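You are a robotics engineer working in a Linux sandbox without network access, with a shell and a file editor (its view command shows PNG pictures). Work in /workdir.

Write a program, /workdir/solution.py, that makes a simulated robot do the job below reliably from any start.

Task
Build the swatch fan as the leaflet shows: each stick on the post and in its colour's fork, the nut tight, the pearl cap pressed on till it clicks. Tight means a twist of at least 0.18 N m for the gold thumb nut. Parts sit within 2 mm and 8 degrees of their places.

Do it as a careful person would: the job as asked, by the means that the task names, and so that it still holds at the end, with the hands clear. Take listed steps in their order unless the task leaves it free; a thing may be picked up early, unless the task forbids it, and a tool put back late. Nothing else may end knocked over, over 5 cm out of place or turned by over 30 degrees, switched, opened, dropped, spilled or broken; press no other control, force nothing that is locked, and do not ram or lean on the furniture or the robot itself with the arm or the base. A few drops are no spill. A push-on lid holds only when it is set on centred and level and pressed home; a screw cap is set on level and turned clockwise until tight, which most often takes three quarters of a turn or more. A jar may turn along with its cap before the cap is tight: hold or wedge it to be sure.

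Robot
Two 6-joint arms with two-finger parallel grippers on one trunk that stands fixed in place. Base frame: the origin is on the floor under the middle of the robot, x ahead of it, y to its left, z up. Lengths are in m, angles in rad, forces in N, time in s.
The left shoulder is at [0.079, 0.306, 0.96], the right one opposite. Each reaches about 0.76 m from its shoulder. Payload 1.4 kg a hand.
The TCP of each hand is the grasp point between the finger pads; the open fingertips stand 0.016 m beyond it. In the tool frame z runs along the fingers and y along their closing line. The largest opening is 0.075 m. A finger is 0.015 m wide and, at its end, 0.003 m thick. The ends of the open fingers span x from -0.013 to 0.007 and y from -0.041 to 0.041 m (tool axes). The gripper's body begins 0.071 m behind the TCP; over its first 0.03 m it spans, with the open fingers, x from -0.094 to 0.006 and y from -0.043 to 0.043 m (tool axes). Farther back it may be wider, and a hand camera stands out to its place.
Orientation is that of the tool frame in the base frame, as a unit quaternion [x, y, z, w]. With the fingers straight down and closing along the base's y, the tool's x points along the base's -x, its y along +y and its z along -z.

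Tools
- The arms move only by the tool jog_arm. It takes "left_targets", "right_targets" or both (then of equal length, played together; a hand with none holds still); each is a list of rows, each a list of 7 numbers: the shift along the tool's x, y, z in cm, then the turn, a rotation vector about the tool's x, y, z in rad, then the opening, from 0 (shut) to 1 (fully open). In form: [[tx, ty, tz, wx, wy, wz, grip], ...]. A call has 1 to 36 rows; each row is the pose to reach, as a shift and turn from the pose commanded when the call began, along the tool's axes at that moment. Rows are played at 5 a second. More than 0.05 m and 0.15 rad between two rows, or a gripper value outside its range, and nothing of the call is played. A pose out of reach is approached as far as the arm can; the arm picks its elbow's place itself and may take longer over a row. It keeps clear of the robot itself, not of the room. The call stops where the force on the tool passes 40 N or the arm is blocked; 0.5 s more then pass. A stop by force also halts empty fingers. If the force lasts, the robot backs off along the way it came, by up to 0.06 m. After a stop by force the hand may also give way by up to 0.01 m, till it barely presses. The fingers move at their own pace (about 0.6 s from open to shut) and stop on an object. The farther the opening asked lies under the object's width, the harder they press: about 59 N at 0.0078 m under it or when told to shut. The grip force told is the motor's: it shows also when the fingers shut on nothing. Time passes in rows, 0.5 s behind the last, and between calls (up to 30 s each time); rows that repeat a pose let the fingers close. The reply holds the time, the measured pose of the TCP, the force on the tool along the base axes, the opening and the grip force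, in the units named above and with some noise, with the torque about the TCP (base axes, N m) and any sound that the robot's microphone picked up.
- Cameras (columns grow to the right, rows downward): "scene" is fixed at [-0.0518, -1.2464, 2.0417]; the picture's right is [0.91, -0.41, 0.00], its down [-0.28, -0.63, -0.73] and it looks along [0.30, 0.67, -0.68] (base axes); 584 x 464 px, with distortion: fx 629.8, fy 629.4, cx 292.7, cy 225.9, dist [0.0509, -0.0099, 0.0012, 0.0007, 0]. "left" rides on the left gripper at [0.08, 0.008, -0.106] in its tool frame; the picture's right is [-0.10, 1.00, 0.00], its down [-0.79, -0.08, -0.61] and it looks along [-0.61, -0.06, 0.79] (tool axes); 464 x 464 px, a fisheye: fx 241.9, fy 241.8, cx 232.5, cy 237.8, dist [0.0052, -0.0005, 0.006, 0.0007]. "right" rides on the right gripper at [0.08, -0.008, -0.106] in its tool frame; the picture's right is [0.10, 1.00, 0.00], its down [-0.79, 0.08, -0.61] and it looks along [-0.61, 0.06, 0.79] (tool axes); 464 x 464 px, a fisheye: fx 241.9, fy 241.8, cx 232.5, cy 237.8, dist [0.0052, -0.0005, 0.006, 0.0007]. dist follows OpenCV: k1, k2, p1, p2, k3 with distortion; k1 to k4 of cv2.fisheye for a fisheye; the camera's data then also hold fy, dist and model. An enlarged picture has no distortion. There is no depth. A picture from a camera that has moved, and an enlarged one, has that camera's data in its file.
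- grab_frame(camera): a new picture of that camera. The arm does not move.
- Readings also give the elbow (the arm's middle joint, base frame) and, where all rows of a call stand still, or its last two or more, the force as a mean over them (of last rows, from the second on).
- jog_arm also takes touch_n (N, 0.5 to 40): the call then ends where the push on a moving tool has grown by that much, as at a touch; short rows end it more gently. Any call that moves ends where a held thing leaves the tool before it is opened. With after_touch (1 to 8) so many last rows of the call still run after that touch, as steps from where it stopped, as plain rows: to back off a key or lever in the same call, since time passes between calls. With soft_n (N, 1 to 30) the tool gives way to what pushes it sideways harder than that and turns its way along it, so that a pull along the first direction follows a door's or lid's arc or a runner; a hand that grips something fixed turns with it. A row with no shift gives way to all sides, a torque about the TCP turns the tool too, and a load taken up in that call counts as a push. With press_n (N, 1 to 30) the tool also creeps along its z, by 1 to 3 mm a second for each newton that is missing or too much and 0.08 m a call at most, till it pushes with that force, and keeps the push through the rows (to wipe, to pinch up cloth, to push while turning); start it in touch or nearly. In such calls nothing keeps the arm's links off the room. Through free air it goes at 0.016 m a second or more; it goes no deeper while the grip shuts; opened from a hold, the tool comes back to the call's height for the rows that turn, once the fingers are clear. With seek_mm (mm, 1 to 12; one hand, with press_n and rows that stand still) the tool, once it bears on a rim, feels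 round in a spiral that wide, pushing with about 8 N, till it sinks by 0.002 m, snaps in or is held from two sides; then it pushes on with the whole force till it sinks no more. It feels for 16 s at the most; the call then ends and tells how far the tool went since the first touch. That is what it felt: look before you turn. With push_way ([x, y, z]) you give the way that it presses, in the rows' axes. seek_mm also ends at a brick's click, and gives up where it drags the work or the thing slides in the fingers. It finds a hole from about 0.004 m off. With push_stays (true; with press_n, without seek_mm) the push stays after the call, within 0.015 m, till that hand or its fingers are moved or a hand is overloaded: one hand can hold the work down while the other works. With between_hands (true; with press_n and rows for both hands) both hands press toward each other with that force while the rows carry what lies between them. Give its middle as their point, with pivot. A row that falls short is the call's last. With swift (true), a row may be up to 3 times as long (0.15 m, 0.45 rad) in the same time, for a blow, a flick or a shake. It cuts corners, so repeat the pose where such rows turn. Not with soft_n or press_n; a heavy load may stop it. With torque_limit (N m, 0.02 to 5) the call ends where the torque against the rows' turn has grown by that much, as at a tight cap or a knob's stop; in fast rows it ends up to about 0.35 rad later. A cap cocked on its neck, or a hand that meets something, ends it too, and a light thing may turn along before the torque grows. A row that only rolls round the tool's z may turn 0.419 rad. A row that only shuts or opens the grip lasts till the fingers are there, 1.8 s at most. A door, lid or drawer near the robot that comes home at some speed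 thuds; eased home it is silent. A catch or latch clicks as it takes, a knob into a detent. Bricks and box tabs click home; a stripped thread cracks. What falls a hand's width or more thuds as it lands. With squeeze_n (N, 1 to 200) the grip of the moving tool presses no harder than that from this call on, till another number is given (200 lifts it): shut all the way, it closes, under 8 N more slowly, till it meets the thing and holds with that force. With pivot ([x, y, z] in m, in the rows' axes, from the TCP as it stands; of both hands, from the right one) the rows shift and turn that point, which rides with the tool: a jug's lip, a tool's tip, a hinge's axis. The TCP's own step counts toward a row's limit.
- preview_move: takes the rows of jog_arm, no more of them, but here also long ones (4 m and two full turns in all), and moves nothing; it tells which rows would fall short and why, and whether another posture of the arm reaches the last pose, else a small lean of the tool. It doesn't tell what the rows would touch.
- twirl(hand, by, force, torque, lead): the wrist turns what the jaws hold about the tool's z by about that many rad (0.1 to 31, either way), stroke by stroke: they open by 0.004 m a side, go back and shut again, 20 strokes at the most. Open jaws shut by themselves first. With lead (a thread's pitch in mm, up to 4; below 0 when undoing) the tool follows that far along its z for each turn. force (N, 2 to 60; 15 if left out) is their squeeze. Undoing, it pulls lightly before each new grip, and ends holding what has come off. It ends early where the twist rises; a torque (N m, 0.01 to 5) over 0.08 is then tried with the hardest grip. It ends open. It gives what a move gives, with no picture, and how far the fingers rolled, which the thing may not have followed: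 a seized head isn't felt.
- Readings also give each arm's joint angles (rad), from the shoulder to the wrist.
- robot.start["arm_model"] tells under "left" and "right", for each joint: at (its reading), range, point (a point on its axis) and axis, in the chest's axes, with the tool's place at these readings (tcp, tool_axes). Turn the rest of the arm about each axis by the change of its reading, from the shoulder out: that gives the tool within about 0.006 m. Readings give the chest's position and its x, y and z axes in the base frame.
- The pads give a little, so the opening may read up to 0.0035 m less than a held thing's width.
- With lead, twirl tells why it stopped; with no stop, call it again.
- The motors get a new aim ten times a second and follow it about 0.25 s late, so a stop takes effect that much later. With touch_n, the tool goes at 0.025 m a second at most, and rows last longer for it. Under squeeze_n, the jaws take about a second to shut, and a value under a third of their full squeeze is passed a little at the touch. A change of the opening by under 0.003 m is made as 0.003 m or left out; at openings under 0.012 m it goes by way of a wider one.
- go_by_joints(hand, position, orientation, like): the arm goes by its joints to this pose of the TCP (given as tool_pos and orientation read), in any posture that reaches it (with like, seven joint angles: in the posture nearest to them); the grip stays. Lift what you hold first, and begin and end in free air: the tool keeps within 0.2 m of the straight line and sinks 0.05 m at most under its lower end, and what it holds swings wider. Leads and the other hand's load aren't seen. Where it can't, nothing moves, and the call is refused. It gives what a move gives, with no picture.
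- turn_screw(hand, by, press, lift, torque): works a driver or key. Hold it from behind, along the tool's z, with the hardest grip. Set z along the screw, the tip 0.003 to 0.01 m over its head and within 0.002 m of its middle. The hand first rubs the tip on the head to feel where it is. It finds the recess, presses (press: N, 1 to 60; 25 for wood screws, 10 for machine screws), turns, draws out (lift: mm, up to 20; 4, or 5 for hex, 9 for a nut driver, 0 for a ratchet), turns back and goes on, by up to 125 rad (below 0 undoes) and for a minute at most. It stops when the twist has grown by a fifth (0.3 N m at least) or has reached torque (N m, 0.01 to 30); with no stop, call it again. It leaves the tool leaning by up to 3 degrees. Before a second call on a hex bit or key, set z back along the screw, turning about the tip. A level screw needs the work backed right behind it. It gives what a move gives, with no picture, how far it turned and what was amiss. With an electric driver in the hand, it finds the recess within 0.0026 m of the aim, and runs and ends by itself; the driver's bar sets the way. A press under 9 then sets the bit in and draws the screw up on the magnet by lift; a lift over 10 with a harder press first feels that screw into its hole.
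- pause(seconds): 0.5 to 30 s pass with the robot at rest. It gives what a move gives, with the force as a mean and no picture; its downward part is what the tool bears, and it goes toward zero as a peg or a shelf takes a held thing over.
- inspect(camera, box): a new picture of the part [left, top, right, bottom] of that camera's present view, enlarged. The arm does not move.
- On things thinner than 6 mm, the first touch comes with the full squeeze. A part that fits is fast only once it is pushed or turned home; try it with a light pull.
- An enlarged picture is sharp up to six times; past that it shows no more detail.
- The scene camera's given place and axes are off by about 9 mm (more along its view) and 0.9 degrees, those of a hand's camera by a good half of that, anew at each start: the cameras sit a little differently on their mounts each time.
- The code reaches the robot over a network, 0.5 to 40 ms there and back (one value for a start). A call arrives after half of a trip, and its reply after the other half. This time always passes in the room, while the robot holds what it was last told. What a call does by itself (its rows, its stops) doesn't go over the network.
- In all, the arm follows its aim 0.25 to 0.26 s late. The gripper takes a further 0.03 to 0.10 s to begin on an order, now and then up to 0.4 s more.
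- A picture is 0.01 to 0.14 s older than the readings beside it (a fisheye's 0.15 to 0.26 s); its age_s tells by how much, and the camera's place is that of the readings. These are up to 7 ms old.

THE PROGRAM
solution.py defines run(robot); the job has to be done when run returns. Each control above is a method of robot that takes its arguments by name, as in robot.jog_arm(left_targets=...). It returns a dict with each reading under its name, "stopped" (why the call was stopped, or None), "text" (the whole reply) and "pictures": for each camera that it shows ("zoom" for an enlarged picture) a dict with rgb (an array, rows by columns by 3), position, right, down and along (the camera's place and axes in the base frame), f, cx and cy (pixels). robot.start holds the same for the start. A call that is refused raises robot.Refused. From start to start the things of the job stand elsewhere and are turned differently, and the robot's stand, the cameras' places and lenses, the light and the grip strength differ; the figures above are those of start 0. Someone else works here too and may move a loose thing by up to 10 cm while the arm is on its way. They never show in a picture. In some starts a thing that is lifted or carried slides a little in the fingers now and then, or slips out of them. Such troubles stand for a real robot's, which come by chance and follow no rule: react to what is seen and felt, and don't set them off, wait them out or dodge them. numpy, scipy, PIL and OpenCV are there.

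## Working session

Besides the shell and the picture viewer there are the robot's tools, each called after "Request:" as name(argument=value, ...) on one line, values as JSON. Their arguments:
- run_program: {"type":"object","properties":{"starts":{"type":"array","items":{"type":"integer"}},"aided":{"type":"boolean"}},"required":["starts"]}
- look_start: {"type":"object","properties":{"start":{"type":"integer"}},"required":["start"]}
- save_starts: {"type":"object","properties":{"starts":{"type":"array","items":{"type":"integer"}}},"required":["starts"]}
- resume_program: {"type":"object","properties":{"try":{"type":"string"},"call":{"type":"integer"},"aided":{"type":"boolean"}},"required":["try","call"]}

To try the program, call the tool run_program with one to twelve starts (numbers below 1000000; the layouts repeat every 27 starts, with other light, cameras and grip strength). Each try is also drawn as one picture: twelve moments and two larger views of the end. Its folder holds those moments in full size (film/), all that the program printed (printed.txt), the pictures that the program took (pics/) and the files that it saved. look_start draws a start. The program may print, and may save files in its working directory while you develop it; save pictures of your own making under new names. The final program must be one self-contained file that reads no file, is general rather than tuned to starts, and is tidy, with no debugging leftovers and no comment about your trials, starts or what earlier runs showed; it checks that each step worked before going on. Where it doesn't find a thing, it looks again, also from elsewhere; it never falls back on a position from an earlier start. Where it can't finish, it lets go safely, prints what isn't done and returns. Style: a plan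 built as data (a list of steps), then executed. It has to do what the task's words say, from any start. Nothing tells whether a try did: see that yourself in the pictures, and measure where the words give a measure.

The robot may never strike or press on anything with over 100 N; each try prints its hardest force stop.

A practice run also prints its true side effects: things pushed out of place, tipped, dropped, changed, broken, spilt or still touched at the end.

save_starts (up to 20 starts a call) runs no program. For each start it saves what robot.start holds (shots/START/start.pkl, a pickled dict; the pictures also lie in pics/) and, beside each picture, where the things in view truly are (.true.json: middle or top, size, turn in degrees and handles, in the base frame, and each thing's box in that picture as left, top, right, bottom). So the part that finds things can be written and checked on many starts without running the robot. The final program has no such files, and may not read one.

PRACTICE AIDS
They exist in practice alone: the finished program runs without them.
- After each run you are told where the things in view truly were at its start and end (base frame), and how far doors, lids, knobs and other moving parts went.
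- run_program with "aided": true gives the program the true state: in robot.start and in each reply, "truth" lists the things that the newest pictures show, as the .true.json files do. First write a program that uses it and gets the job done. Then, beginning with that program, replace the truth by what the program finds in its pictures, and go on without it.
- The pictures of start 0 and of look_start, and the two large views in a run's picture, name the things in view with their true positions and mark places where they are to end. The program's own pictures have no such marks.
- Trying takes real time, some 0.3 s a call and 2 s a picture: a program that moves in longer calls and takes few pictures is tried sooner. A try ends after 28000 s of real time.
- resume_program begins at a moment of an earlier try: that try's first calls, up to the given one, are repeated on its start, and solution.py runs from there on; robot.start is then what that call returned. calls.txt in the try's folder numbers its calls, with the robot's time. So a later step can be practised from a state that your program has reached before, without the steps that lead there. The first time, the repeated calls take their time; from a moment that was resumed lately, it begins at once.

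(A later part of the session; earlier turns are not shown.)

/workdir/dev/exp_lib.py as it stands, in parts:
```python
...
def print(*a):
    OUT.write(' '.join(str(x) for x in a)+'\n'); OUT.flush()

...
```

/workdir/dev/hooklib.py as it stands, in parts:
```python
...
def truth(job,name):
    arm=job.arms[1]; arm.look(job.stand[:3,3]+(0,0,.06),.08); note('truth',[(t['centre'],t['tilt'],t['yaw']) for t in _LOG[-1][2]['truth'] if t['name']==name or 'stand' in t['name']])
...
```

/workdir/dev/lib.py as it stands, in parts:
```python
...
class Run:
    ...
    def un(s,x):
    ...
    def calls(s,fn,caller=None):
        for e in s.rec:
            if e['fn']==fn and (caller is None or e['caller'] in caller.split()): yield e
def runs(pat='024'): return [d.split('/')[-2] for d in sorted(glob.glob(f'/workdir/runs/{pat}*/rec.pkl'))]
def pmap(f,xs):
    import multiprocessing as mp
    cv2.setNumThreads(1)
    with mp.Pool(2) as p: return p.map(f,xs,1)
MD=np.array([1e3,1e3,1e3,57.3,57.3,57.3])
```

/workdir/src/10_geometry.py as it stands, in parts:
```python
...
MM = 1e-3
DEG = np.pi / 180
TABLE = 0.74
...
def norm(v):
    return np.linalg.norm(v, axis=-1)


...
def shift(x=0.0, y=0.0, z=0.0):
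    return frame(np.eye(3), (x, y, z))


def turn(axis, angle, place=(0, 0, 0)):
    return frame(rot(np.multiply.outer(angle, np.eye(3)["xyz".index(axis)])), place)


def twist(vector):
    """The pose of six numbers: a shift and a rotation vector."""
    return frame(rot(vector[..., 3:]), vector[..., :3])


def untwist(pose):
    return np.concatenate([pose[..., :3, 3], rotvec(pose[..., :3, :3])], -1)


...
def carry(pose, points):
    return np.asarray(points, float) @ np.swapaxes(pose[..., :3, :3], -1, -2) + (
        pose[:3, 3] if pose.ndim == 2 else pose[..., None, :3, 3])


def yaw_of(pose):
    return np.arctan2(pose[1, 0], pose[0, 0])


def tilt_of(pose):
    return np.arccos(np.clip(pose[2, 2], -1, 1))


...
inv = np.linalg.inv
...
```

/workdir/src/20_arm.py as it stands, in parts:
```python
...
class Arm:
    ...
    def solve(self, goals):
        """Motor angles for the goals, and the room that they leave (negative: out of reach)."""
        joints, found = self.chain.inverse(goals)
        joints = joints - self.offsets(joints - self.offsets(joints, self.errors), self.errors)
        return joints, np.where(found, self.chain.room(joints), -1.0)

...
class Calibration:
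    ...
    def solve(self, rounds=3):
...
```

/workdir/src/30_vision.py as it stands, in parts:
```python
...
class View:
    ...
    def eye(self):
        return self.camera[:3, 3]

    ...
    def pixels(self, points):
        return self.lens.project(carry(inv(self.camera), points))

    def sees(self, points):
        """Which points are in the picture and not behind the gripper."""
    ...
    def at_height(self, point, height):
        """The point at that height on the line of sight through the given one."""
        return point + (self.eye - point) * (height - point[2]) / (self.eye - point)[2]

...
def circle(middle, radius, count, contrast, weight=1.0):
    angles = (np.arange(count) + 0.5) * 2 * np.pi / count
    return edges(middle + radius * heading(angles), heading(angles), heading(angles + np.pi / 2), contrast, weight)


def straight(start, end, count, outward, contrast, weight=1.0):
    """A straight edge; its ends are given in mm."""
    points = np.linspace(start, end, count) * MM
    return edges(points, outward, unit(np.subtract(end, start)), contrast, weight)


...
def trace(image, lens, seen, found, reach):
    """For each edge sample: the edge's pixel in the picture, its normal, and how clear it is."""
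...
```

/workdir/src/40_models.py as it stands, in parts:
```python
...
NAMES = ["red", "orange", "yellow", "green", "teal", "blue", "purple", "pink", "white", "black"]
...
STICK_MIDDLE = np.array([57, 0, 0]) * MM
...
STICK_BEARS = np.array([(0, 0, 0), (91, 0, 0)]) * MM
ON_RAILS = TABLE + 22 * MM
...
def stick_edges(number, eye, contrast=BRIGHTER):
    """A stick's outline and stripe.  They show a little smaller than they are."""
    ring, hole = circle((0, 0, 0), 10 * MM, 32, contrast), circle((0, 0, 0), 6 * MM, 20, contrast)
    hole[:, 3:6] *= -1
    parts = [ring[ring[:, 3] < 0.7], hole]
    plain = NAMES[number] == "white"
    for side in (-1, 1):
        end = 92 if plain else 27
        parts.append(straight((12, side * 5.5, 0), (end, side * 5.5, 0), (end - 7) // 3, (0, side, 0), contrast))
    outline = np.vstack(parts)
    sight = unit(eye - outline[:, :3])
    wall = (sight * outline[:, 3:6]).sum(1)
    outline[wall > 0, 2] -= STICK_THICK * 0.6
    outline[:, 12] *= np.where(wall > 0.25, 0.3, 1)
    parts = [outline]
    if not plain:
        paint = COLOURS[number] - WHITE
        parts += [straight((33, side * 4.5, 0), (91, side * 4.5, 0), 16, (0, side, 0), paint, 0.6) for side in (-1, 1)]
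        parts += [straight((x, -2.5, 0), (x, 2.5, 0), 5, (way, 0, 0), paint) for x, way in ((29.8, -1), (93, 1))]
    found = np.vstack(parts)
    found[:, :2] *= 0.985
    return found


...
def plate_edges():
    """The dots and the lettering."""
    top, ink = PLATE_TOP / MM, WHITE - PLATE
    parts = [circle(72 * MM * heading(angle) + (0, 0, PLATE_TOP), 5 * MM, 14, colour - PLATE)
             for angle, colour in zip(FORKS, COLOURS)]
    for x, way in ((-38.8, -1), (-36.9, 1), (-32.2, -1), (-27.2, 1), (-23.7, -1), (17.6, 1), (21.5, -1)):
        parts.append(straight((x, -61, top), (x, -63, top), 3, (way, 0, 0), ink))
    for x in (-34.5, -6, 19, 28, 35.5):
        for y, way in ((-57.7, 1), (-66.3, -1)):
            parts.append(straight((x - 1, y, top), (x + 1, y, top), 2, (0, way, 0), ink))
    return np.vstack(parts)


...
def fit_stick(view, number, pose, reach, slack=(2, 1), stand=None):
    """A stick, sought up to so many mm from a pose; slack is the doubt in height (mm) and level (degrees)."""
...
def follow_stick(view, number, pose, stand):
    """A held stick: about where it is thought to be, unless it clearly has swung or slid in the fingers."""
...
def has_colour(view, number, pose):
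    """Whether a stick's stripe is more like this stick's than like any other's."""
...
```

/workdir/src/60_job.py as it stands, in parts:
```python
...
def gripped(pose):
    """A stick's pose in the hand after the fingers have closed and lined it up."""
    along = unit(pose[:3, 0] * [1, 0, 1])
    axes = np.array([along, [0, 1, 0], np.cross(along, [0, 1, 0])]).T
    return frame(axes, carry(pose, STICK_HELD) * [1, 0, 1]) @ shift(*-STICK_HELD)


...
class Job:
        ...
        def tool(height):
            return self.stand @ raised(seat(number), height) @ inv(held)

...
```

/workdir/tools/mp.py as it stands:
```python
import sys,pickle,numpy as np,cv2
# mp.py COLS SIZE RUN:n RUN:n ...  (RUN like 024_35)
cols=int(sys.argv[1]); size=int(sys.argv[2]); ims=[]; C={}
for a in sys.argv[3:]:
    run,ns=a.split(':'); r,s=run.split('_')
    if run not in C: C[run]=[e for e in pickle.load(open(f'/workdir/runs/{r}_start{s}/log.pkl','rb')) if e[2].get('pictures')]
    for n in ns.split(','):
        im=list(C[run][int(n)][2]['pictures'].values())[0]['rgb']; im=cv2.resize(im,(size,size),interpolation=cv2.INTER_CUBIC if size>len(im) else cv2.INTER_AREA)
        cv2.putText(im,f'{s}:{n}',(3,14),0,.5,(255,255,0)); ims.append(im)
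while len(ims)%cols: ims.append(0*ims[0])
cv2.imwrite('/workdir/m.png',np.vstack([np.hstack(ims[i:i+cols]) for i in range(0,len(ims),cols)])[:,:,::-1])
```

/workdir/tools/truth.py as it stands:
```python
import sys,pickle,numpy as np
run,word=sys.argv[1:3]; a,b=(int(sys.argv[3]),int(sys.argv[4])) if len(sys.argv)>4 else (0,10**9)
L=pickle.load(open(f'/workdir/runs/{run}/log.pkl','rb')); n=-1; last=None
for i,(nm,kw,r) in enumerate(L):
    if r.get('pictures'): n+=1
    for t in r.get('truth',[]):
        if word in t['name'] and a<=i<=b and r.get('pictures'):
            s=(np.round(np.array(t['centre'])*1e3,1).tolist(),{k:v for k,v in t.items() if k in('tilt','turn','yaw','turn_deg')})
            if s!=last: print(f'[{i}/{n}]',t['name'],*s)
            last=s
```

```bash
cd /workdir; sed -n 28,95p runs/025_start54/out.txt | cut -c1-170; python tools/truth.py 025_start54 orange 90 170 | tail -20
```

```text
[66/21] hover 0 left 12 0.87 [-1.15  1.86 -0.73  0.02 -0.62  0.4 ] z 0.7613
[68/22]   at grip 0.94 [-1.51  2.32 -0.1 ] z 0.7615
[70/23]   at grip 0.99 [ 0.41 -0.49 -0.75] z 0.7614
[75/24]     see 0.93 76 0.97 173 hand [-0.5   0.06 -0.19  0.01  0.11  0.17] stand [-0.06  3.11  1.79  0.8  -0.28 -0.38]
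[77/25]     see 0.92 76 0.97 173 hand [ 0.04  0.   -0.06  0.01  0.03 -0.01] stand [-0.62  0.23  0.    0.04  0.01  0.11]
[77/25]   stage 58 ring [-0.15  0.32  0.11] fork [-0.16  0.02 -0.1 ] F [0.5, -0.2, 0.0]
[79/26]     see 0.95 73 0.97 169 hand [ 0.03  0.02  0.01  0.01  0.02 -0.02] stand [ 0.51  0.3   0.56  0.08 -0.   -0.02]
[79/26]   stage 25 ring [ 0.36  0.23 -1.33] fork [ 0.36  0.24 -1.6 ] F [-0.7, 0.7, -0.2]
[82/27]     see 0.92 56 0.97 168 hand [-0.07  0.02  0.06  0.01 -0.01 -0.01] stand [-0.69  0.19 -0.19  0.    0.01  0.08]
[82/27]   stage 16 ring [-0.12  0.02  0.53] fork [-0.12 -0.37  0.36] F [0.1, -0.7, -0.5]
[84/28]     see 0.96 55 0.97 165 hand [-0.04  0.02 -0.07  0.01 -0.01 -0.01] stand [ 0.02  0.08  0.03  0.03 -0.04  0.03]
[84/28]   stage 7.5 ring [-0.01 -0.22  1.92] fork [-0.01 -0.32  1.75] F [-1.1, 0.7, -0.1]
[86/29]     see 0.93 45 0.97 163 hand [ 0.08 -0.04 -0.12  0.01 -0.02  0.04] stand [-0.04  0.39 -0.02  0.    0.04  0.04]
[86/29]   stage -1.5 ring [0.38 0.02 1.7 ] fork [ 0.38 -0.29  1.34] F [-0.4, -0.3, 1.3]
[91/30] laid 0 0.83 68 0.92 True [ 0.78 -0.04  0.26] [0.78 0.7  0.53] az -55 t 165.5
[91/30] DONE lay the red stick
[94/31] hover 1 right 12 0.88 [-0.12 -1.32 -1.93 -0.09 -0.74 -0.45] z 0.7601
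[96/32]   at grip 0.94 [-0.77 -0.83 -1.77] z 0.76
[98/33]   at grip 0.9 [-0.66  0.75 -0.29] z 0.7602
[103/34]     see 0.99 82 0.96 159 hand [-2.01  0.17 -2.98 -0.26 -2.53 -0.28] stand [-2.12 -1.23 -1.6  -0.21  0.37  0.07]
[105/35]     see 0.95 77 0.96 158 hand [-0.05  0.07  0.1  -0.02  0.05 -0.07] stand [-0.33 -1.29  0.71 -0.1   0.03  0.12]
[105/35]   stage 56 ring [ 0.45 -0.32  0.45] fork [ 0.45 -0.35  0.52] F [3.0, 2.3, 0.6]
[107/36]     see 0.97 72 0.97 161 hand [ 0.09  0.12  0.04 -0.02  0.07 -0.22] stand [ 0.41  0.24 -0.18 -0.06  0.02 -0.09]
[107/36]   stage 23 ring [-0.52 -0.05 -1.67] fork [-0.52 -0.25 -2.13] F [0.1, 0.7, -0.9]
[110/37]     see 0.96 59 0.95 152 hand [ 0.04  0.09  0.06 -0.01  0.05 -0.11] stand [ 0.33 -0.   -0.17  0.01 -0.03  0.01]
[110/37]   stage 14 ring [0.8  0.09 1.07] fork [ 0.8  -0.26  1.11] F [-1.4, -1.3, 0.2]
[112/38]     see 0.92 56 0.94 145 hand [ 0.07 -0.08  0.   -0.    0.07  0.02] stand [-0.41  0.11  0.07 -0.02  0.04 -0.  ]
[112/38]   stage 7.5 ring [ 0.39 -0.5  -1.48] fork [ 0.39 -0.68 -1.27] F [0.2, 1.2, -0.3]
[114/39]     see 0.95 53 0.94 141 hand [-0.08  0.09  0.08 -0.01  0.02 -0.13] stand [ 0.31 -0.35 -0.2   0.01 -0.01  0.09]
[114/39]   stage -1.5 ring [0.83 0.02 3.84] fork [ 0.82 -0.64  4.2 ] F [-1.1, -1.8, 0.9]
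[116/40]     see 0.93 56 0.94 147 hand [-0.08  0.05  0.12 -0.02  0.02 -0.08] stand [-0.08  0.07  0.29 -0.02  0.02 -0.04]
[116/40]   stage 7.5 ring [-0.13  0.33 -1.83] fork [-0.13 -0.2  -2.09] F [-0.5, 0.1, -0.2]
[118/41]     see 0.95 53 0.95 141 hand [-0.   -0.03  0.04 -0.02  0.03  0.01] stand [-0.49 -0.17 -0.28  0.01  0.02  0.03]
[118/41]   stage -1.5 ring [0.74 0.07 3.97] fork [ 0.74 -0.18  4.23] F [0.8, 0.8, 1.1]
[120/42]     see 0.95 60 0.95 144 hand [-0.   -0.05  0.04 -0.01  0.03  0.1 ] stand [ 0.3   0.01  0.15 -0.   -0.05  0.01]
[120/42]   stage 7.5 ring [ 0.27 -0.41 -0.05] fork [ 0.27 -0.34 -0.16] F [-1.1, 0.1, -0.5]
[122/43]     see 0.95 56 0.94 141 hand [ 0.02 -0.01  0.02 -0.01  0.03 -0.01] stand [ 0.2   0.27 -0.37 -0.05  0.04 -0.01]
[122/43]   stage -1.5 ring [0.77 0.   3.74] fork [ 0.77 -0.19  4.12] F [-0.1, -1.1, 2.4]
[124/44]     see 0.94 59 0.93 143 hand [-0.05  0.01  0.03 -0.01  0.01  0.  ] stand [-0.06  0.98  0.74  0.03  0.02 -0.11]
[124/44]   stage 7.5 ring [ 0.42 -0.15 -1.08] fork [ 0.42 -0.06 -1.16] F [1.3, 0.0, -0.7]
[126/45]     see 0.92 53 0.95 139 hand [-0.05 -0.01 -0.   -0.01 -0.02  0.01] stand [ 0.11 -0.51 -0.59  0.04 -0.03  0.01]
[126/45]   stage -1.5 ring [ 0.65 -0.07  3.89] fork [ 0.65 -0.18  4.11] F [-0.6, -1.2, 1.6]
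[128/46]     see 0.92 56 0.94 145 hand [-0.2  -0.04  0.17 -0.01 -0.03 -0.02] stand [-0.32 -0.12  0.51 -0.04  0.03  0.02]
[128/46]   stage 7.5 ring [-0.4  -0.19 -0.7 ] fork [-0.4  -0.11 -0.8 ] F [0.1, 0.6, -0.2]
[130/47]     see 0.94 54 0.94 136 hand [ 0.16  0.02 -0.08 -0.01  0.04 -0.  ] stand [ 0.17 -0.1  -0.48 -0.02 -0.03  0.05]
[130/47]   stage -1.5 ring [ 0.65 -0.11  4.14] fork [ 0.65 -0.16  4.14] F [-1.1, -0.1, 2.0]
[132/48]     see 0.92 59 0.94 147 hand [-0.09 -0.03  0.06 -0.01  0.    0.05] stand [-0.07 -0.02  0.6   0.06  0.03  0.  ]
[132/48]   stage 7.5 ring [ 0.03 -0.55 -1.67] fork [ 0.03 -0.69 -1.94] F [0.0, 0.3, -0.1]
[134/49]     see 0.92 53 0.95 146 hand [ 0.06  0.04 -0.02 -0.01  0.01 -0.07] stand [-0.05 -0.03 -0.51 -0.03  0.01  0.01]
[134/49]   stage -1.5 ring [ 0.62 -0.05  3.98] fork [ 0.62 -0.48  4.16] F [-1.0, -0.3, 0.2]
[136/50]     see 0.94 59 0.93 142 hand [-0.   -0.01 -0.03 -0.01 -0.    0.06] stand [ 0.14  0.08  0.02 -0.02 -0.06 -0.05]
[136/50]   stage 7.5 ring [ 0.35 -0.38 -0.42] fork [ 0.35 -0.11 -0.35] F [0.1, 0.4, 0.1]
[138/51]     see 0.93 56 0.94 141 hand [-0.06  0.01  0.06 -0.01 -0.01 -0.08] stand [ 0.03  0.17 -0.12 -0.    0.01 -0.02]
[138/51]   stage -1.5 ring [ 0.55 -0.01  4.1 ] fork [ 0.55 -0.13  4.26] F [-1.0, -0.6, 0.4]
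[140/52]     see 0.93 61 0.92 143 hand [-0.05 -0.04  0.06 -0.01  0.02  0.06] stand [-0.18  0.1   0.36 -0.02  0.03  0.01]
[140/52]   stage 7.5 ring [-0.4  -0.14 -1.76] fork [-0.4  -0.24 -1.84] F [0.4, 0.9, 0.3]
[142/53]     see 0.94 56 0.94 141 hand [ 0.16  0.01 -0.12 -0.01  0.02  0.01] stand [ 0.27  0.08 -0.47  0.05  0.   -0.02]
[142/53]   stage -1.5 ring [ 0.67 -0.1   4.13] fork [ 0.67 -0.23  4.08] F [-1.4, -1.2, 1.2]
[144/54]     see 0.94 58 0.95 144 hand [-0.06 -0.03 -0.04 -0.01 -0.    0.04] stand [ 0.03  0.21  0.2  -0.   -0.05  0.01]
[144/54]   stage 7.5 ring [ 0.38 -0.42 -1.12] fork [ 0.38 -0.65 -1.14] F [-1.6, -1.0, -0.2]
[146/55]     see 0.9 56 0.94 146 hand [-0.04 -0.02 -0.02 -0.01 -0.04 -0.02] stand [-0.04 -1.   -0.05  0.04  0.05  0.09]
[146/55]   stage -1.5 ring [ 0.56 -0.18  3.54] fork [ 0.56 -0.39  3.96] F [-1.3, -0.5, 1.0]
[148/56]     see 0.92 58 0.96 150 hand [ 0.03 -0.01 -0.04 -0.01 -0.02  0.04] stand [-0.11  0.51  0.1  -0.06 -0.05 -0.07]
[148/56]   stage 7.5 ring [ 0.32 -0.24  0.89] fork [0.32 0.01 1.18] F [-1.4, -1.6, -0.3]
[150/57]     see 0.93 53 0.94 137 hand [-0.02 -0.01 -0.04 -0.01 -0.01 -0.02] stand [ 0.04 -0.06 -0.32  0.01  0.04  0.04]
[150/57]   stage -1.5 ring [ 0.59 -0.03  3.53] fork [ 0.59 -0.11  3.9 ] F [-0.3, -0.6, 2.7]
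[152/58]     see 0.95 56 0.94 148 hand [-0.02  0.01 -0.02 -0.01 -0.03 -0.  ] stand [-0.14 -0.2   0.26  0.02 -0.02 -0.03]
[152/58]   stage 7.5 ring [ 0.49 -0.05  1.32] fork [ 0.49 -0.08  1.57] F [-0.5, 0.6, 0.0]
[116/40] orange swatch stick [456.0, -12.0, 770.0] {'yaw': -61.0, 'tilt': 4}
[118/41] orange swatch stick [457.0, -12.0, 769.0] {'yaw': -60.0, 'tilt': 3}
[120/42] orange swatch stick [457.0, -13.0, 772.0] {'yaw': -60.0, 'tilt': 4}
[122/43] orange swatch stick [457.0, -12.0, 768.0] {'yaw': -60.0, 'tilt': 3}
[124/44] orange swatch stick [457.0, -12.0, 771.0] {'yaw': -60.0, 'tilt': 3}
[126/45] orange swatch stick [457.0, -12.0, 768.0] {'yaw': -60.0, 'tilt': 3}
[128/46] orange swatch stick [456.0, -13.0, 771.0] {'yaw': -60.0, 'tilt': 3}
[130/47] orange swatch stick [457.0, -12.0, 768.0] {'yaw': -60.0, 'tilt': 3}
[132/48] orange swatch stick [457.0, -13.0, 770.0] {'yaw': -60.0, 'tilt': 3}
[134/49] orange swatch stick [457.0, -12.0, 768.0] {'yaw': -61.0, 'tilt': 3}
[136/50] orange swatch stick [457.0, -12.0, 771.0] {'yaw': -60.0, 'tilt': 3}
[138/51] orange swatch stick [457.0, -12.0, 768.0] {'yaw': -60.0, 'tilt': 3}
[140/52] orange swatch stick [456.0, -13.0, 770.0] {'yaw': -60.0, 'tilt': 3}
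[142/53] orange swatch stick [457.0, -12.0, 768.0] {'yaw': -60.0, 'tilt': 3}
[144/54] orange swatch stick [457.0, -13.0, 771.0] {'yaw': -61.0, 'tilt': 3}
[146/55] orange swatch stick [457.0, -12.0, 768.0] {'yaw': -60.0, 'tilt': 3}
[148/56] orange swatch stick [457.0, -12.0, 773.0] {'yaw': -60.0, 'tilt': 3}
[150/57] orange swatch stick [457.0, -12.0, 768.0] {'yaw': -60.0, 'tilt': 3}
[152/58] orange swatch stick [457.0, -12.0, 773.0] {'yaw': -60.0, 'tilt': 3}
[160/59] orange swatch stick [550.0, -353.0, 762.0] {'yaw': -89.0, 'tilt': 0}
```

```bash
cd /workdir; python - <<'E'
import pickle,numpy as np
L=pickle.load(open('runs/025_start54/log.pkl','rb'))
for i in range(93,120):
    for t in L[i][2].get('truth',[]):
        if t['name'].startswith('orange') and L[i][2].get('pictures'): print(i,{k:v for k,v in t.items() if k not in('box','name')})
E
cat dev/q2.py; python tools/mp.py 3 620 025_54:33,34,35; cat /tmp/r1.txt
```

```text
94 {'centre': [0.55, -0.352, 0.762], 'size': [0.02, 0.134, 0.005], 'yaw': -88.0, 'tilt': 0, 'foot_top_z': [0.76, 0.765]}
96 {'centre': [0.55, -0.352, 0.762], 'size': [0.02, 0.134, 0.005], 'yaw': -88.0, 'tilt': 0, 'foot_top_z': [0.76, 0.765]}
98 {'centre': [0.55, -0.352, 0.762], 'size': [0.02, 0.134, 0.005], 'yaw': -88.0, 'tilt': 0, 'foot_top_z': [0.76, 0.765]}
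103 {'centre': [0.455, -0.014, 0.836], 'size': [0.02, 0.134, 0.005], 'yaw': -61.0, 'tilt': 1, 'foot_top_z': [0.832, 0.84]}
105 {'centre': [0.457, -0.012, 0.821], 'size': [0.02, 0.134, 0.005], 'yaw': -61.0, 'tilt': 4, 'foot_top_z': [0.814, 0.828]}
107 {'centre': [0.456, -0.013, 0.785], 'size': [0.02, 0.134, 0.005], 'yaw': -61.0, 'tilt': 4, 'foot_top_z': [0.778, 0.793]}
110 {'centre': [0.457, -0.012, 0.78], 'size': [0.02, 0.134, 0.005], 'yaw': -61.0, 'tilt': 4, 'foot_top_z': [0.773, 0.786]}
112 {'centre': [0.457, -0.013, 0.771], 'size': [0.02, 0.134, 0.005], 'yaw': -61.0, 'tilt': 4, 'foot_top_z': [0.764, 0.777]}
114 {'centre': [0.457, -0.012, 0.769], 'size': [0.02, 0.134, 0.005], 'yaw': -61.0, 'tilt': 3, 'foot_top_z': [0.762, 0.775]}
116 {'centre': [0.456, -0.012, 0.77], 'size': [0.02, 0.134, 0.005], 'yaw': -61.0, 'tilt': 4, 'foot_top_z': [0.763, 0.777]}
118 {'centre': [0.457, -0.012, 0.769], 'size': [0.02, 0.134, 0.005], 'yaw': -60.0, 'tilt': 3, 'foot_top_z': [0.762, 0.775]}
import re,pickle,sys,glob,numpy as np
np.set_printoptions(precision=1,suppress=True,linewidth=200)
NAMES = ["red", "orange", "yellow", "green", "teal", "blue", "purple", "pink", "white", "black"]
allr=[]
for d in sorted(glob.glob(f'/workdir/runs/{sys.argv[1]}_*')):
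    L=pickle.load(open(d+'/log.pkl','rb')); rows={}
    for l in open(d+'/out.txt'):
        m=re.match(r'\[(\d+)/\d+\] hover (\d) (\w+) (\d+)',l)
        if m: n=int(m[2]); side=m[3]; pitch=int(m[4])
        m=re.match(r'\[(\d+)/\d+\]   stage (\S+) ring \[(.*?)\] fork \[(.*?)\]',l)
        if m and float(m[2])<30:
            T={t['name']:t for t in L[int(m[1])][2]['truth']}
            if NAMES[n]+' swatch stick' not in T: continue
            s=T[NAMES[n]+' swatch stick']; st=T['swatch fan stand']
            ring=np.array(m[3].split(),float); fork=np.array(m[4].split(),float); H=max(float(m[2]),0)
            a=np.radians(st['yaw']+189-22*n); u=np.array([np.cos(a),np.sin(a)]); v=np.array([-u[1],u[0]])
            dxy=(np.array(s['centre'])-st['centre'])[:2]*1e3
            mid=ring+(fork-ring)*57/91
            rows.setdefault((n,side,pitch),[]).append([dxy@u-57-mid[0],dxy@v-mid[1],s['centre'][2]*1e3-764-2*n-H-mid[2]])
    print(d[-7:],' '.join(f'{k[0]}{k[1][0]}{k[2]}:{np.mean(v,0)}' for k,v in rows.items()))
    allr+=[(k[0],k[2],*np.mean(v,0)) for k,v in rows.items()]
A=np.array(allr)
for n in range(10): print(n,A[A[:,0]==n,2:].mean(0),A[A[:,0]==n,2:].std(0))
for p in np.unique(A[:,1]): print('pitch',p,(A[:,1]==p).sum(),A[A[:,1]==p,2:].mean(0),A[A[:,1]==p,2:].std(0))
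```

View /workdir/m.png

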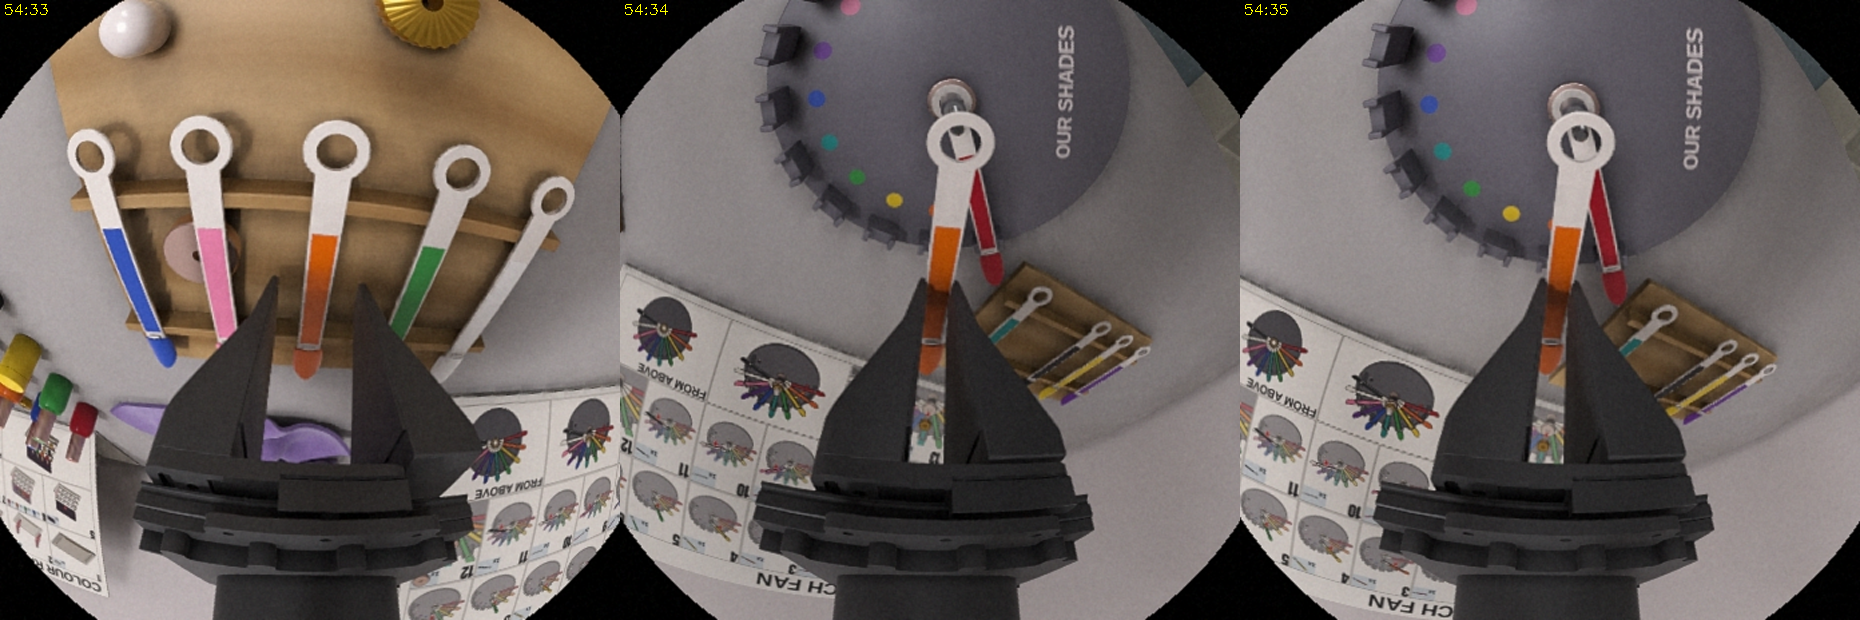

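```bash
cd /workdir/dev; export OMP_NUM_THREADS=1 OPENBLAS_NUM_THREADS=1; cat > s3.py <<'E'
from lib import *
def raw(number,eye):
    E=stick_edges(number,eye); E[:,:2]/=0.985; return E
def measure(view,number,pose):
    """pose level at true height; fits xy, yaw and the dims"""
    pose=turn('z',yaw_of(pose),view.at_height(carry(pose,(.03,0,0)),ON_RAILS))@shift(-.03)
    E=raw(number,carry(inv(pose),view.eye)); E=E[view.sees(carry(pose,E[:,:3]))]
    tg,nm,cl=trace(view.image,view.lens,inv(view.camera)@pose,E,3.5)
    p0=view.pixels(carry(pose,E[:,:3])); p1=view.pixels(carry(pose,E[:,:3]+MM*E[:,3:6]))
    off=((tg-p0)*nm).sum(1)/((p1-p0)*nm).sum(1)
    x,y=E[:,0]*1e3,E[:,1]*1e3; r=np.hypot(x,y)
    G=np.array([abs(r-10)<.01,abs(r-6)<.01,abs(abs(y)-5.5)<.01,(abs(abs(y)-4.5)<.01)&(x>32),abs(x-29.8)<.01,abs(x-93)<.01]).T*1.
    A=np.c_[E[:,3],E[:,4],(E[:,4]*x-E[:,3]*y)/50,G]; w=cl*E[:,12]*(cl>.4)
    w0=w.copy()
    for _ in range(4):
        s=np.linalg.solve(A.T@(A*w[:,None])+1e-4*np.eye(9),A.T@(w*off)); w=w0/(1+((A@s-off)/.3)**2)
    s[3:][(G*w[:,None]).sum(0)<1.2]=np.nan
    return np.r_[10+s[3],6-s[4],5.5+s[5],4.5+s[6],29.8-s[7],93+s[8],93+s[8]-29.8+s[7]]
def one(name):
    R=Run(name); out=[]
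    for e in R.calls('fit_stick','pick_stick'):
        view,number=R.un(e['args'][:2]); f=R.un(e['res'])
        if number==8 or f.support<.75 or abs(f.pose[2,3]-ON_RAILS)>.006: continue
        out.append(np.r_[number,e['args'][3]==8,measure(view,number,f.pose)])
    return np.array(out)
if __name__=='__main__':
    N=runs('02'); X=pmap(one,N)
    for n,o in zip(N,X): print(n,'hover',np.nanmedian(o[o[:,1]==1,2:],0).round(2),'grip',np.nanmedian(o[o[:,1]==0,2:],0).round(2))
    A=np.vstack(X)
    for k in range(10):
        if k!=8: print(k,'hover',np.nanmedian(A[(A[:,0]==k)&(A[:,1]==1),2:],0).round(2),'grip',np.nanmedian(A[(A[:,0]==k)&(A[:,1]==0),2:],0).round(2))
E
python s3.py 2>&1 | grep -v -i warn; cat /tmp/r1.txt
```

```text
024_start28 hover [ 9.52  5.77  5.46  3.98 29.7  92.18 62.46] grip [ 9.47  5.71  5.37  4.13 29.57 91.89 62.17]
024_start30 hover [ 9.59  5.87  5.5   3.98 29.88 93.12 63.16] grip [ 9.58  5.73  5.46  4.18 29.9  93.23 63.28]
024_start32 hover [ 9.65  5.77  5.52  3.98 29.95 92.8  62.78] grip [ 9.53  5.6   5.42  4.05 29.75 91.4  61.61]
024_start35 hover [ 9.6   5.85  5.53  3.88 29.85 92.79 62.93] grip [ 9.61  5.88  5.49  4.22 30.07 93.47 63.4 ]
024_start37 hover [ 9.76  5.74  5.69  3.79 30.2  92.88 62.65] grip [ 9.69  5.8   5.6   4.02 30.08 92.39 62.41]
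024_start38 hover [ 9.58  5.82  5.47  4.06 29.79 92.55 62.77] grip [ 9.54  5.8   5.44  4.18 29.74 92.52 62.72]
024_start39 hover [ 9.62  5.77  5.48  3.95 29.8  92.6  62.7 ] grip [ 9.56  5.82  5.46  4.15 29.71 91.96 62.32]
024_start40 hover [ 9.55  5.73  5.5   3.92 29.76 92.3  62.43] grip [ 9.55  5.76  5.46  4.07 29.71 92.41 62.51]
024_start41 hover [ 9.6   5.79  5.47  3.99 29.76 92.42 62.76] grip [ 9.54  5.73  5.43  4.14 29.62 92.01 62.4 ]
024_start43 hover [ 9.63  5.74  5.55  3.94 29.87 92.54 62.63] grip [ 9.51  5.77  5.43  4.11 29.61 91.58 61.97]
024_start47 hover [ 9.61  5.87  5.48  4.18 29.8  92.91 63.08] grip [ 9.49  5.84  5.41  4.3  29.71 92.75 63.11]
024_start48 hover [ 9.65  5.82  5.54  4.   30.04 93.23 63.33] grip [ 9.6   5.84  5.46  4.18 30.04 93.21 63.17]
025_start54 hover [ 9.52  5.77  5.46  3.99 29.63 92.04 62.43] grip [ 9.45  5.75  5.38  4.17 29.4  91.44 62.07]
025_start58 hover [ 9.56  5.69  5.51  3.81 29.74 91.64 62.14] grip [ 9.48  5.69  5.43  4.01 29.45 90.53 61.08]
025_start73 hover [ 9.56  5.73  5.54  3.87 29.68 91.68 62.05] grip [ 9.5   5.76  5.46  4.06 29.45 91.   61.55]
0 hover [ 9.63  5.79  5.54  3.98 30.   92.88 62.89] grip [ 9.61  5.83  5.49  4.19 30.05 93.44 63.35]
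1 hover [ 9.59  5.83  5.52  3.89 29.83 92.7  62.84] grip [ 9.44  5.75  5.39  4.09 29.38 91.52 62.09]
2 hover [ 9.57  5.78  5.51  3.84 29.78 92.51 62.71] grip [ 9.54  5.78  5.45  4.04 29.74 92.06 62.26]
3 hover [ 9.57  5.75  5.52  3.95 29.75 92.19 62.44] grip [ 9.52  5.79  5.45  4.1  29.59 91.83 62.27]
4 hover [ 9.59  5.77  5.49  3.99 29.81 92.7  62.81] grip [ 9.54  5.77  5.43  4.19 29.79 92.15 62.37]
5 hover [ 9.56  5.74  5.49  3.99 29.71 92.19 62.45] grip [ 9.49  5.69  5.41  4.14 29.62 91.86 62.34]
6 hover [ 9.61  5.82  5.47  4.08 29.74 92.54 62.79] grip [ 9.54  5.8   5.42  4.17 29.72 92.14 62.46]
7 hover [ 9.55  5.75  5.49  3.87 29.62 92.55 62.86] grip [ 9.54  5.74  5.43  4.16 29.54 92.67 63.04]
9 hover [ 9.58  5.8   5.49  4.09 29.81 92.6  62.78] grip [ 9.49  5.71  5.42  4.2  29.79 92.14 62.19]
```

```bash
cd /workdir; python - <<'E'
from tools.ed import sub
sub('40_models.py',[
('''    """A stick's outline and stripe.  They show a little smaller than they are."""
    ring, hole = circle((0, 0, 0), 10 * MM, 32, contrast), circle((0, 0, 0), 6 * MM, 20, contrast)''',
'''    """A stick's outline and stripe."""
    ring, hole = circle((0, 0, 0), 9.6 * MM, 32, contrast), circle((0, 0, 0), 5.8 * MM, 20, contrast)'''),
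("straight((33, side * 4.5, 0), (91, side * 4.5, 0), 16,","straight((33, side * 4.1, 0), (91, side * 4.1, 0), 16,"),
("((29.8, -1), (93, 1))","((30, -1), (93.3, 1))"),
('''    found = np.vstack(parts)
    found[:, :2] *= 0.985
    return found
''','''    return np.vstack(parts)
'''),
])
E
cd dev; export OMP_NUM_THREADS=1 OPENBLAS_NUM_THREADS=1; cat > s4.py <<'E'
from lib import *
def one(name):
    R=Run(name); out=[]
    for e in R.calls('follow_stick','check_stick'):
        view,number,pose,stand=R.un(e['args'])
        f=follow_stick(view,number,pose,stand)
        ring,fork=(carry(inv(pose)@f.pose,STICK_BEARS)-STICK_BEARS)*1e3
        t=view.truth.get(NAMES[number]+' swatch stick')
        out.append(f"{view.tag} n{number} sup {f.support:.2f} col {has_colour(view,number,f.pose)} ring {ring.round(1)} fork {fork.round(1)} true dz {t['centre'][2]*1e3-764-2*number:.0f} {'' if norm(ring)<2.2 and norm(fork)<3.2 and f.support>.55 else '<<<'}")
    return out
if __name__=='__main__':
    for o in pmap(one,runs('025')): print('\n'.join(o))
E
python s4.py;  cat /tmp/r1.txt
```

```text
54:30 n0 sup 1.00 col True ring [ 0.2 -0.1  0.1] fork [ 0.2 -0.1  0.2] true dz 0 
54:72 n1 sup 1.00 col True ring [ 0.2 -0.8  0.3] fork [ 0.2 -0.2  0.7] true dz 0 
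54:84 n2 sup 0.63 col True ring [0.2 0.8 0.2] fork [ 0.2 -0.6  0.2] true dz 0 
54:85 n2 sup 0.66 col True ring [ 0.2  0.8 -0.1] fork [ 0.2  0.  -0.1] true dz 0 
54:95 n3 sup 0.82 col True ring [ 0.6 -0.7  0. ] fork [0.6 0.5 0.1] true dz 0 
54:96 n3 sup 0.85 col True ring [0.5 0.2 0.1] fork [0.5 1.2 0.3] true dz 0 
54:106 n4 sup 0.83 col True ring [ 0.5 -0.3 -0. ] fork [ 0.5 -0.4 -0. ] true dz 0 
54:122 n5 sup 0.83 col True ring [ 0.5 -0.8  0.1] fork [0.5 0.  0.3] true dz 0 
54:123 n5 sup 0.90 col True ring [0.3 0.  0.2] fork [0.3 0.7 0.4] true dz 0 
54:124 n5 sup 0.74 col True ring [ 0.7 -0.6  0.1] fork [ 0.7 -0.   0.2] true dz 0 
54:141 n5 sup 0.80 col True ring [ 0.3 -0.6  0.1] fork [0.3 0.1 0.4] true dz 0 
54:142 n5 sup 0.89 col True ring [0.2 0.1 0.2] fork [0.2 0.9 0.4] true dz 0 
54:154 n6 sup 0.85 col True ring [-0.4 -0.5  0.1] fork [-0.4 -1.   0.3] true dz 0 
54:162 n7 sup 0.87 col True ring [-0.  -1.2  0.1] fork [-0.   0.3  0.4] true dz 0 
54:171 n8 sup 0.91 col True ring [ 0.1 -0.2 -0. ] fork [ 0.1  0.1 -0. ] true dz 0 
54:181 n9 sup 0.79 col True ring [-0.1 -0.5 -0. ] fork [-0.1  0.1 -0. ] true dz 0 
58:30 n0 sup 0.93 col True ring [ 0.4 -0.2  0.1] fork [ 0.4 -0.5  0.1] true dz 0 
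58:41 n1 sup 0.87 col True ring [-0.1 -0.6  0. ] fork [-0.1 -0.3 -0. ] true dz 0 
58:42 n1 sup 0.83 col True ring [ 0.1 -0.1 -0.1] fork [ 0.1 -0.4 -0.2] true dz 0 
58:53 n2 sup 0.58 col True ring [ 0.5 -0.2  0.1] fork [0.5 0.3 0.1] true dz 0 
58:54 n2 sup 0.72 col True ring [0.5 0.7 0.1] fork [ 0.5 -0.7  0.2] true dz 0 
58:65 n3 sup 0.89 col True ring [-0.9 -1.6  5.6] fork [-1.  -0.4  2.3] true dz 0 <<<
58:66 n3 sup 0.82 col True ring [ 0.1 -1.3  4.2] fork [ 0.1 -0.1  1.5] true dz 0 <<<
58:67 n3 sup 0.71 col True ring [ 0.6 -0.  -0. ] fork [ 0.6  0.6 -0.1] true dz 0 
58:77 n4 sup 0.82 col True ring [-1.4 -1.2  3.9] fork [-1.4 -0.5  2.2] true dz 0 <<<
58:78 n4 sup 0.45 col True ring [-1.3  0.8 -0. ] fork [-1.3 -0.1  0. ] true dz 0 <<<
58:79 n4 sup 0.97 col True ring [-0.5 -1.4  3.5] fork [-0.5 -0.4  1.6] true dz 0 <<<
58:102 n4 sup 0.61 col True ring [ 0.1 -0.2  0.1] fork [0.1 0.1 0.3] true dz 0 
58:103 n4 sup 0.50 col True ring [-1.   0.5  0. ] fork [-1.  -0.4  0.1] true dz 0 <<<
58:104 n4 sup 0.76 col True ring [ 0.5 -0.3  0.1] fork [0.5 0.  0.1] true dz 0 
58:117 n4 sup 0.91 col True ring [-1.4 -1.   3.3] fork [-1.4 -0.3  2.3] true dz 0 <<<
58:118 n4 sup 0.50 col True ring [ 0.   0.9 -0. ] fork [ 0.   0.2 -0. ] true dz 0 <<<
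58:119 n4 sup 0.76 col True ring [ 0.1 -0.2  0. ] fork [ 0.1 -0.1  0.1] true dz 0 
58:134 n4 sup 0.61 col True ring [ 0.3 -0.1 -0. ] fork [ 0.3 -0.1  0. ] true dz 0 
58:135 n4 sup 0.48 col True ring [0.1 0.3 0.1] fork [0.1 0.4 0.2] true dz 0 <<<
58:136 n4 sup 0.78 col True ring [ 0.4 -0.5  0. ] fork [ 0.4 -0.2  0.1] true dz 0 
72:31 n0 sup 1.00 col True ring [0.3 0.1 0.2] fork [ 0.3 -1.   0.4] true dz 0 
72:40 n1 sup 0.91 col True ring [-0.1 -0.3  0.2] fork [-0.1 -0.   0.4] true dz 0 
72:41 n1 sup 0.80 col True ring [ 0.4  0.5 -0. ] fork [ 0.4  0.6 -0. ] true dz 0 
72:51 n2 sup 0.84 col True ring [ 0.4 -0.6  0.1] fork [ 0.4 -1.   0.2] true dz 0 
72:52 n2 sup 0.85 col True ring [0.3 0.4 0. ] fork [ 0.3 -0.4  0.1] true dz 0 
72:62 n3 sup 0.85 col True ring [-0.6 -0.5  0. ] fork [-0.6 -0.1  0.1] true dz 0 
72:63 n3 sup 0.94 col True ring [-0.5 -0.8  0.1] fork [-0.5 -0.   0.2] true dz 0 
72:64 n3 sup 0.82 col True ring [-0.5 -0.9 -0.1] fork [-0.5  0.4 -0.2] true dz 0 
72:77 n3 sup 0.80 col True ring [-0.6 -0.   0.1] fork [-0.6 -0.4  0.2] true dz 0 
72:78 n3 sup 0.94 col True ring [-0.4 -0.5  0.2] fork [-0.4 -0.2  0.3] true dz 0 
72:79 n3 sup 0.78 col True ring [-0.3 -0.5 -0.1] fork [-0.3  0.2 -0.2] true dz 0 
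72:89 n4 sup 0.89 col True ring [ 0.7 -0.3 -0. ] fork [ 0.7 -0.1  0. ] true dz 0 
72:90 n4 sup 0.92 col True ring [0.2 0.3 0. ] fork [0.2 0.7 0.2] true dz 0 
72:100 n5 sup 0.82 col True ring [ 0.6 -0.5  0. ] fork [0.6 0.3 0.1] true dz 0 
72:108 n6 sup 0.77 col True ring [ 0.4 -0.8  0.2] fork [ 0.4 -1.   0.4] true dz 0 
72:117 n7 sup 0.83 col True ring [-0.  -0.5  0.1] fork [-0.   0.   0.2] true dz 0 
72:126 n8 sup 0.86 col True ring [-0.4 -0.2  0. ] fork [-0.4  0.5  0.1] true dz 0 
72:135 n9 sup 0.89 col True ring [ 0.8 -0.4  0. ] fork [ 0.8 -0.1  0.1] true dz 0 
73:31 n0 sup 0.92 col True ring [ 0.4 -0.3 -0. ] fork [ 0.3 -1.7 -0.2] true dz 0 
73:40 n1 sup 0.83 col True ring [-1.4 -1.6  2.4] fork [-1.4 -0.7  1.1] true dz 0 <<<
73:49 n2 sup 0.87 col True ring [-2.4 -3.4  5.8] fork [-2.5 -2.1  2.8] true dz 0 <<<
73:60 n3 sup 0.85 col True ring [-0.6 -0.5  0.1] fork [-0.6 -0.7  0.2] true dz 0 
73:61 n3 sup 0.87 col True ring [-0.3 -0.8  0.1] fork [-0.3  0.1  0.1] true dz 0 
73:62 n3 sup 0.78 col True ring [-0.2 -1.  -0.1] fork [-0.2  0.4 -0.2] true dz 0 
73:72 n4 sup 0.84 col True ring [-0.8 -1.4  2.7] fork [-0.8 -1.1  1.6] true dz 0 <<<
73:73 n4 sup 0.63 col True ring [0.2 0.1 0. ] fork [0.2 0.3 0. ] true dz 0 
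73:74 n4 sup 0.75 col True ring [ 0.5 -1.   0.1] fork [ 0.4 -0.4  0.2] true dz 0 
```

```bash
cd /workdir/dev; export OMP_NUM_THREADS=1 OPENBLAS_NUM_THREADS=1; cat > s5.py <<'E'
from lib import *
def one(name):
    R=Run(name); out=[]; h=None
    for e in R.rec:
        if e['fn']=='fit_stick' and e['caller']=='pick_stick':
            last=e; h=None
        elif e['fn']=='fit_stand' and e['caller']=='see_both':
            if h is None:
                v0=R.un(last['args'][0]); n=last['args'][1]; p=R.un(last['res']).pose
                for _ in range(2): p=fit_stick(v0,n,p,0,(1,.5)).pose
                h=h0=gripped(inv(v0.tool)@p); k=0; z0=p[2,3]
            if k>4: continue
            v=R.un(e['args'][0]); f=follow_stick(v,n,v.tool@h,e['stand'])
            if f.support>.6: h=h@twist(untwist(inv(v.tool@h)@f.pose)*[1,1,1,0,1,1])
            t=v.truth.get(NAMES[n]+' swatch stick'); P=v.tool@h; st=R.un(e['res']).pose
            out.append((v.tag,n,k,f.support,z0*1e3-762,*(untwist(inv(h0)@h)*MD)[[0,2,4]],tilt_of(P)/DEG,t['tilt'] if t else np.nan,
                        (carry(P,STICK_MIDDLE)[2]-st[2,3]-(t['centre'][2]-TABLE))*1e3 if t else np.nan)); k+=1
    return out
if __name__=='__main__':
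    N=runs('02')
    for n,o in zip(N,pmap(one,N)):
        A=np.array([x[1:] for x in o]); print(n,'sup %.2f'%np.median(A[:,2]),'z0 %.1f'%np.median(A[:,3]),'dx,dz,dtilt',np.median(A[:,4:7],0).round(1),'zerr',np.nanpercentile(A[:,9],[5,50,95]).round(1))
        for x in o:
            if x[2] in(0,4) and (x[3]<.62 or abs(x[6])>1.6 or abs(x[7])>1.5 or abs(x[10])>2.5): print('    ',x[0],np.round(x[1:],1))
E
time python s5.py;  cat /tmp/r1.txt
```

```text
024_start28 sup 0.93 z0 -1.7 dx,dz,dtilt [-0.3  0.1  0.1] zerr [-0.8 -0.   0.8]
024_start30 sup 0.91 z0 -0.9 dx,dz,dtilt [-0.2  0.4  0.1] zerr [-1.  -0.2  0.4]
     30:147 [ 8.   0.   0.8 -1.2  0.1  2.2 -0.   0.7  1.  -0.3]
024_start32 sup 0.93 z0 -1.4 dx,dz,dtilt [-0.4  0.3  0.1] zerr [-0.8 -0.1  0.5]
024_start35 sup 0.99 z0 -0.2 dx,dz,dtilt [-0.1  0.2  0.4] zerr [0.2 0.5 1.2]
024_start37 sup 0.93 z0 -0.0 dx,dz,dtilt [-0.4  0.3  0.3] zerr [-1.  -0.2  0.5]
024_start38 sup 0.91 z0 -1.0 dx,dz,dtilt [-0.   0.1  0.1] zerr [-0.8 -0.1  0.7]
024_start39 sup 0.90 z0 -0.7 dx,dz,dtilt [-0.2  0.1  0.2] zerr [-0.6 -0.1  1.6]
024_start40 sup 0.91 z0 -1.0 dx,dz,dtilt [-0.2  0.1  0.2] zerr [-0.6  0.   1. ]
024_start41 sup 0.95 z0 -1.3 dx,dz,dtilt [-0.1  0.3  0.2] zerr [-0.9 -0.2  0.8]
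024_start43 sup 0.93 z0 -0.2 dx,dz,dtilt [-0.1  0.3  0.2] zerr [-0.4  0.1  0.8]
     43:103 [ 7.   0.   0.9 -0.2 -0.3  2.9  2.4  3.2  3.   0.8]
     43:107 [ 7.   4.   1.  -0.2 -0.2  2.8  2.4  2.9  3.  -0.2]
024_start47 sup 0.93 z0 -1.1 dx,dz,dtilt [-0.3  0.2  0.2] zerr [-0.7 -0.1  2. ]
     47:65 [ 3.   0.   0.8 -1.5 -2.1 -0.1 -0.1  0.7  1.   5. ]
     47:69 [ 3.   4.   0.8 -1.5 -0.7 -3.9 -1.9  0.3  3.   0.3]
024_start48 sup 0.93 z0 -0.3 dx,dz,dtilt [-0.1  0.4  0.1] zerr [-1.  -0.3  0.5]
025_start54 sup 0.93 z0 -1.6 dx,dz,dtilt [-0.2  0.1  0.2] zerr [-0.6  0.   1. ]
025_start58 sup 0.91 z0 -1.2 dx,dz,dtilt [0.1 0.1 0. ] zerr [-0.8  0.   0.7]
     58:58 [ 3.   0.   0.9 -1.6 -0.2  3.7  0.5  1.4  1.  -0.7]
     58:62 [ 3.   4.   1.  -1.6 -0.1  3.6  0.4  1.   0.   0.1]
025_start72 sup 0.91 z0 -1.0 dx,dz,dtilt [-0.1  0.2  0.1] zerr [-0.7  0.1  0.6]
025_start73 sup 0.92 z0 -1.2 dx,dz,dtilt [-0.   0.2  0.1] zerr [-0.7  0.1  0.9]
real	1m22.055s
user	1m42.959s
sys	0m2.294s
```

```bash
cd /workdir; grep -n "205/74" -A45 runs/025_start73/out.txt | cut -c1-170; python tools/mp.py 3 620 025_73:76,77,78
```

```text
114:[205/74] laid 4 0.94 64 0.92 True [-0.16 -2.77  5.73] [-0.18 -2.4   4.25] az 80 t 358.4
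115:[205/74] TROUBLE the teal stick is not seen to lie in its fork
116-[211/76] hover 4 left 12 0.51 [-0.47  2.83 -2.11 -0.05 -0.03 -1.58] z 0.7753
117-[216/78] hover 4 left 12 0.66 [ 0.27 -3.12  4.5  -0.02 -1.33 -2.19] z 0.7741
118-[225/81] hover 4 left 12 0.6 [ 3.5  -0.39  0.18 -0.01  0.13 -1.21] z 0.7622
119-[234/84] hover 4 left 12 0.6 [-3.46  2.28  0.72 -0.03  0.03 -2.62] z 0.771
120-[243/87] hover 4 left 12 0.56 [ 5.46 -0.36 -0.94  0.    0.1  -1.07] z 0.7611
121-[249/89] TROUBLE the teal stick could not be picked up
122-[254/91] hover 4 left 12 0.57 [ 6.3  -1.59 -0.8   0.02  0.09 -1.39] z 0.7612
123-[263/94] hover 4 left 12 0.59 [ 5.73 -1.88 -0.17  0.    0.12 -2.82] z 0.7618
124-[272/97] hover 4 left 12 0.74 [ 7.38 -1.63  0.67  0.01  0.13 -2.51] z 0.7627
125-[274/98]   at grip 0.52 [3.57 1.13 1.89] z 0.7628
126-[277/99] hover 4 left 12 0.65 [-2.13 -0.4   9.47  0.04 -1.81 -1.11] z 0.7721
127-[282/101] hover 4 left 12 0.61 [ 0.43 -3.01  4.6  -0.03 -1.29 -2.19] z 0.7749
128-[285/102] TROUBLE the teal stick could not be picked up
129-[291/104] hover 4 left 12 0.61 [ 1.57 -3.08  4.59 -0.02 -0.87 -2.16] z 0.7754
130-[296/106] hover 4 left 12 0.66 [ 2.05 -2.86  3.83 -0.06 -0.7  -2.05] z 0.7749
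131-[298/107]   at grip 0.49 [ 3.35  0.1  -0.09] z 0.7756
132-[301/108] hover 4 left 12 0.59 [-0.45 -0.69  0.74  0.   -0.15 -0.11] z 0.7757
133-[310/111] hover 4 left 12 0.6 [ 4.57 -0.6  -0.58  0.02  0.1  -1.01] z 0.7614
134-[319/114] hover 4 left 12 0.59 [ 4.92 -0.74 -0.19 -0.    0.13 -3.16] z 0.7618
135-[325/116] TROUBLE the teal stick could not be picked up
136-[326/116] END real 1248 cpu 107
```

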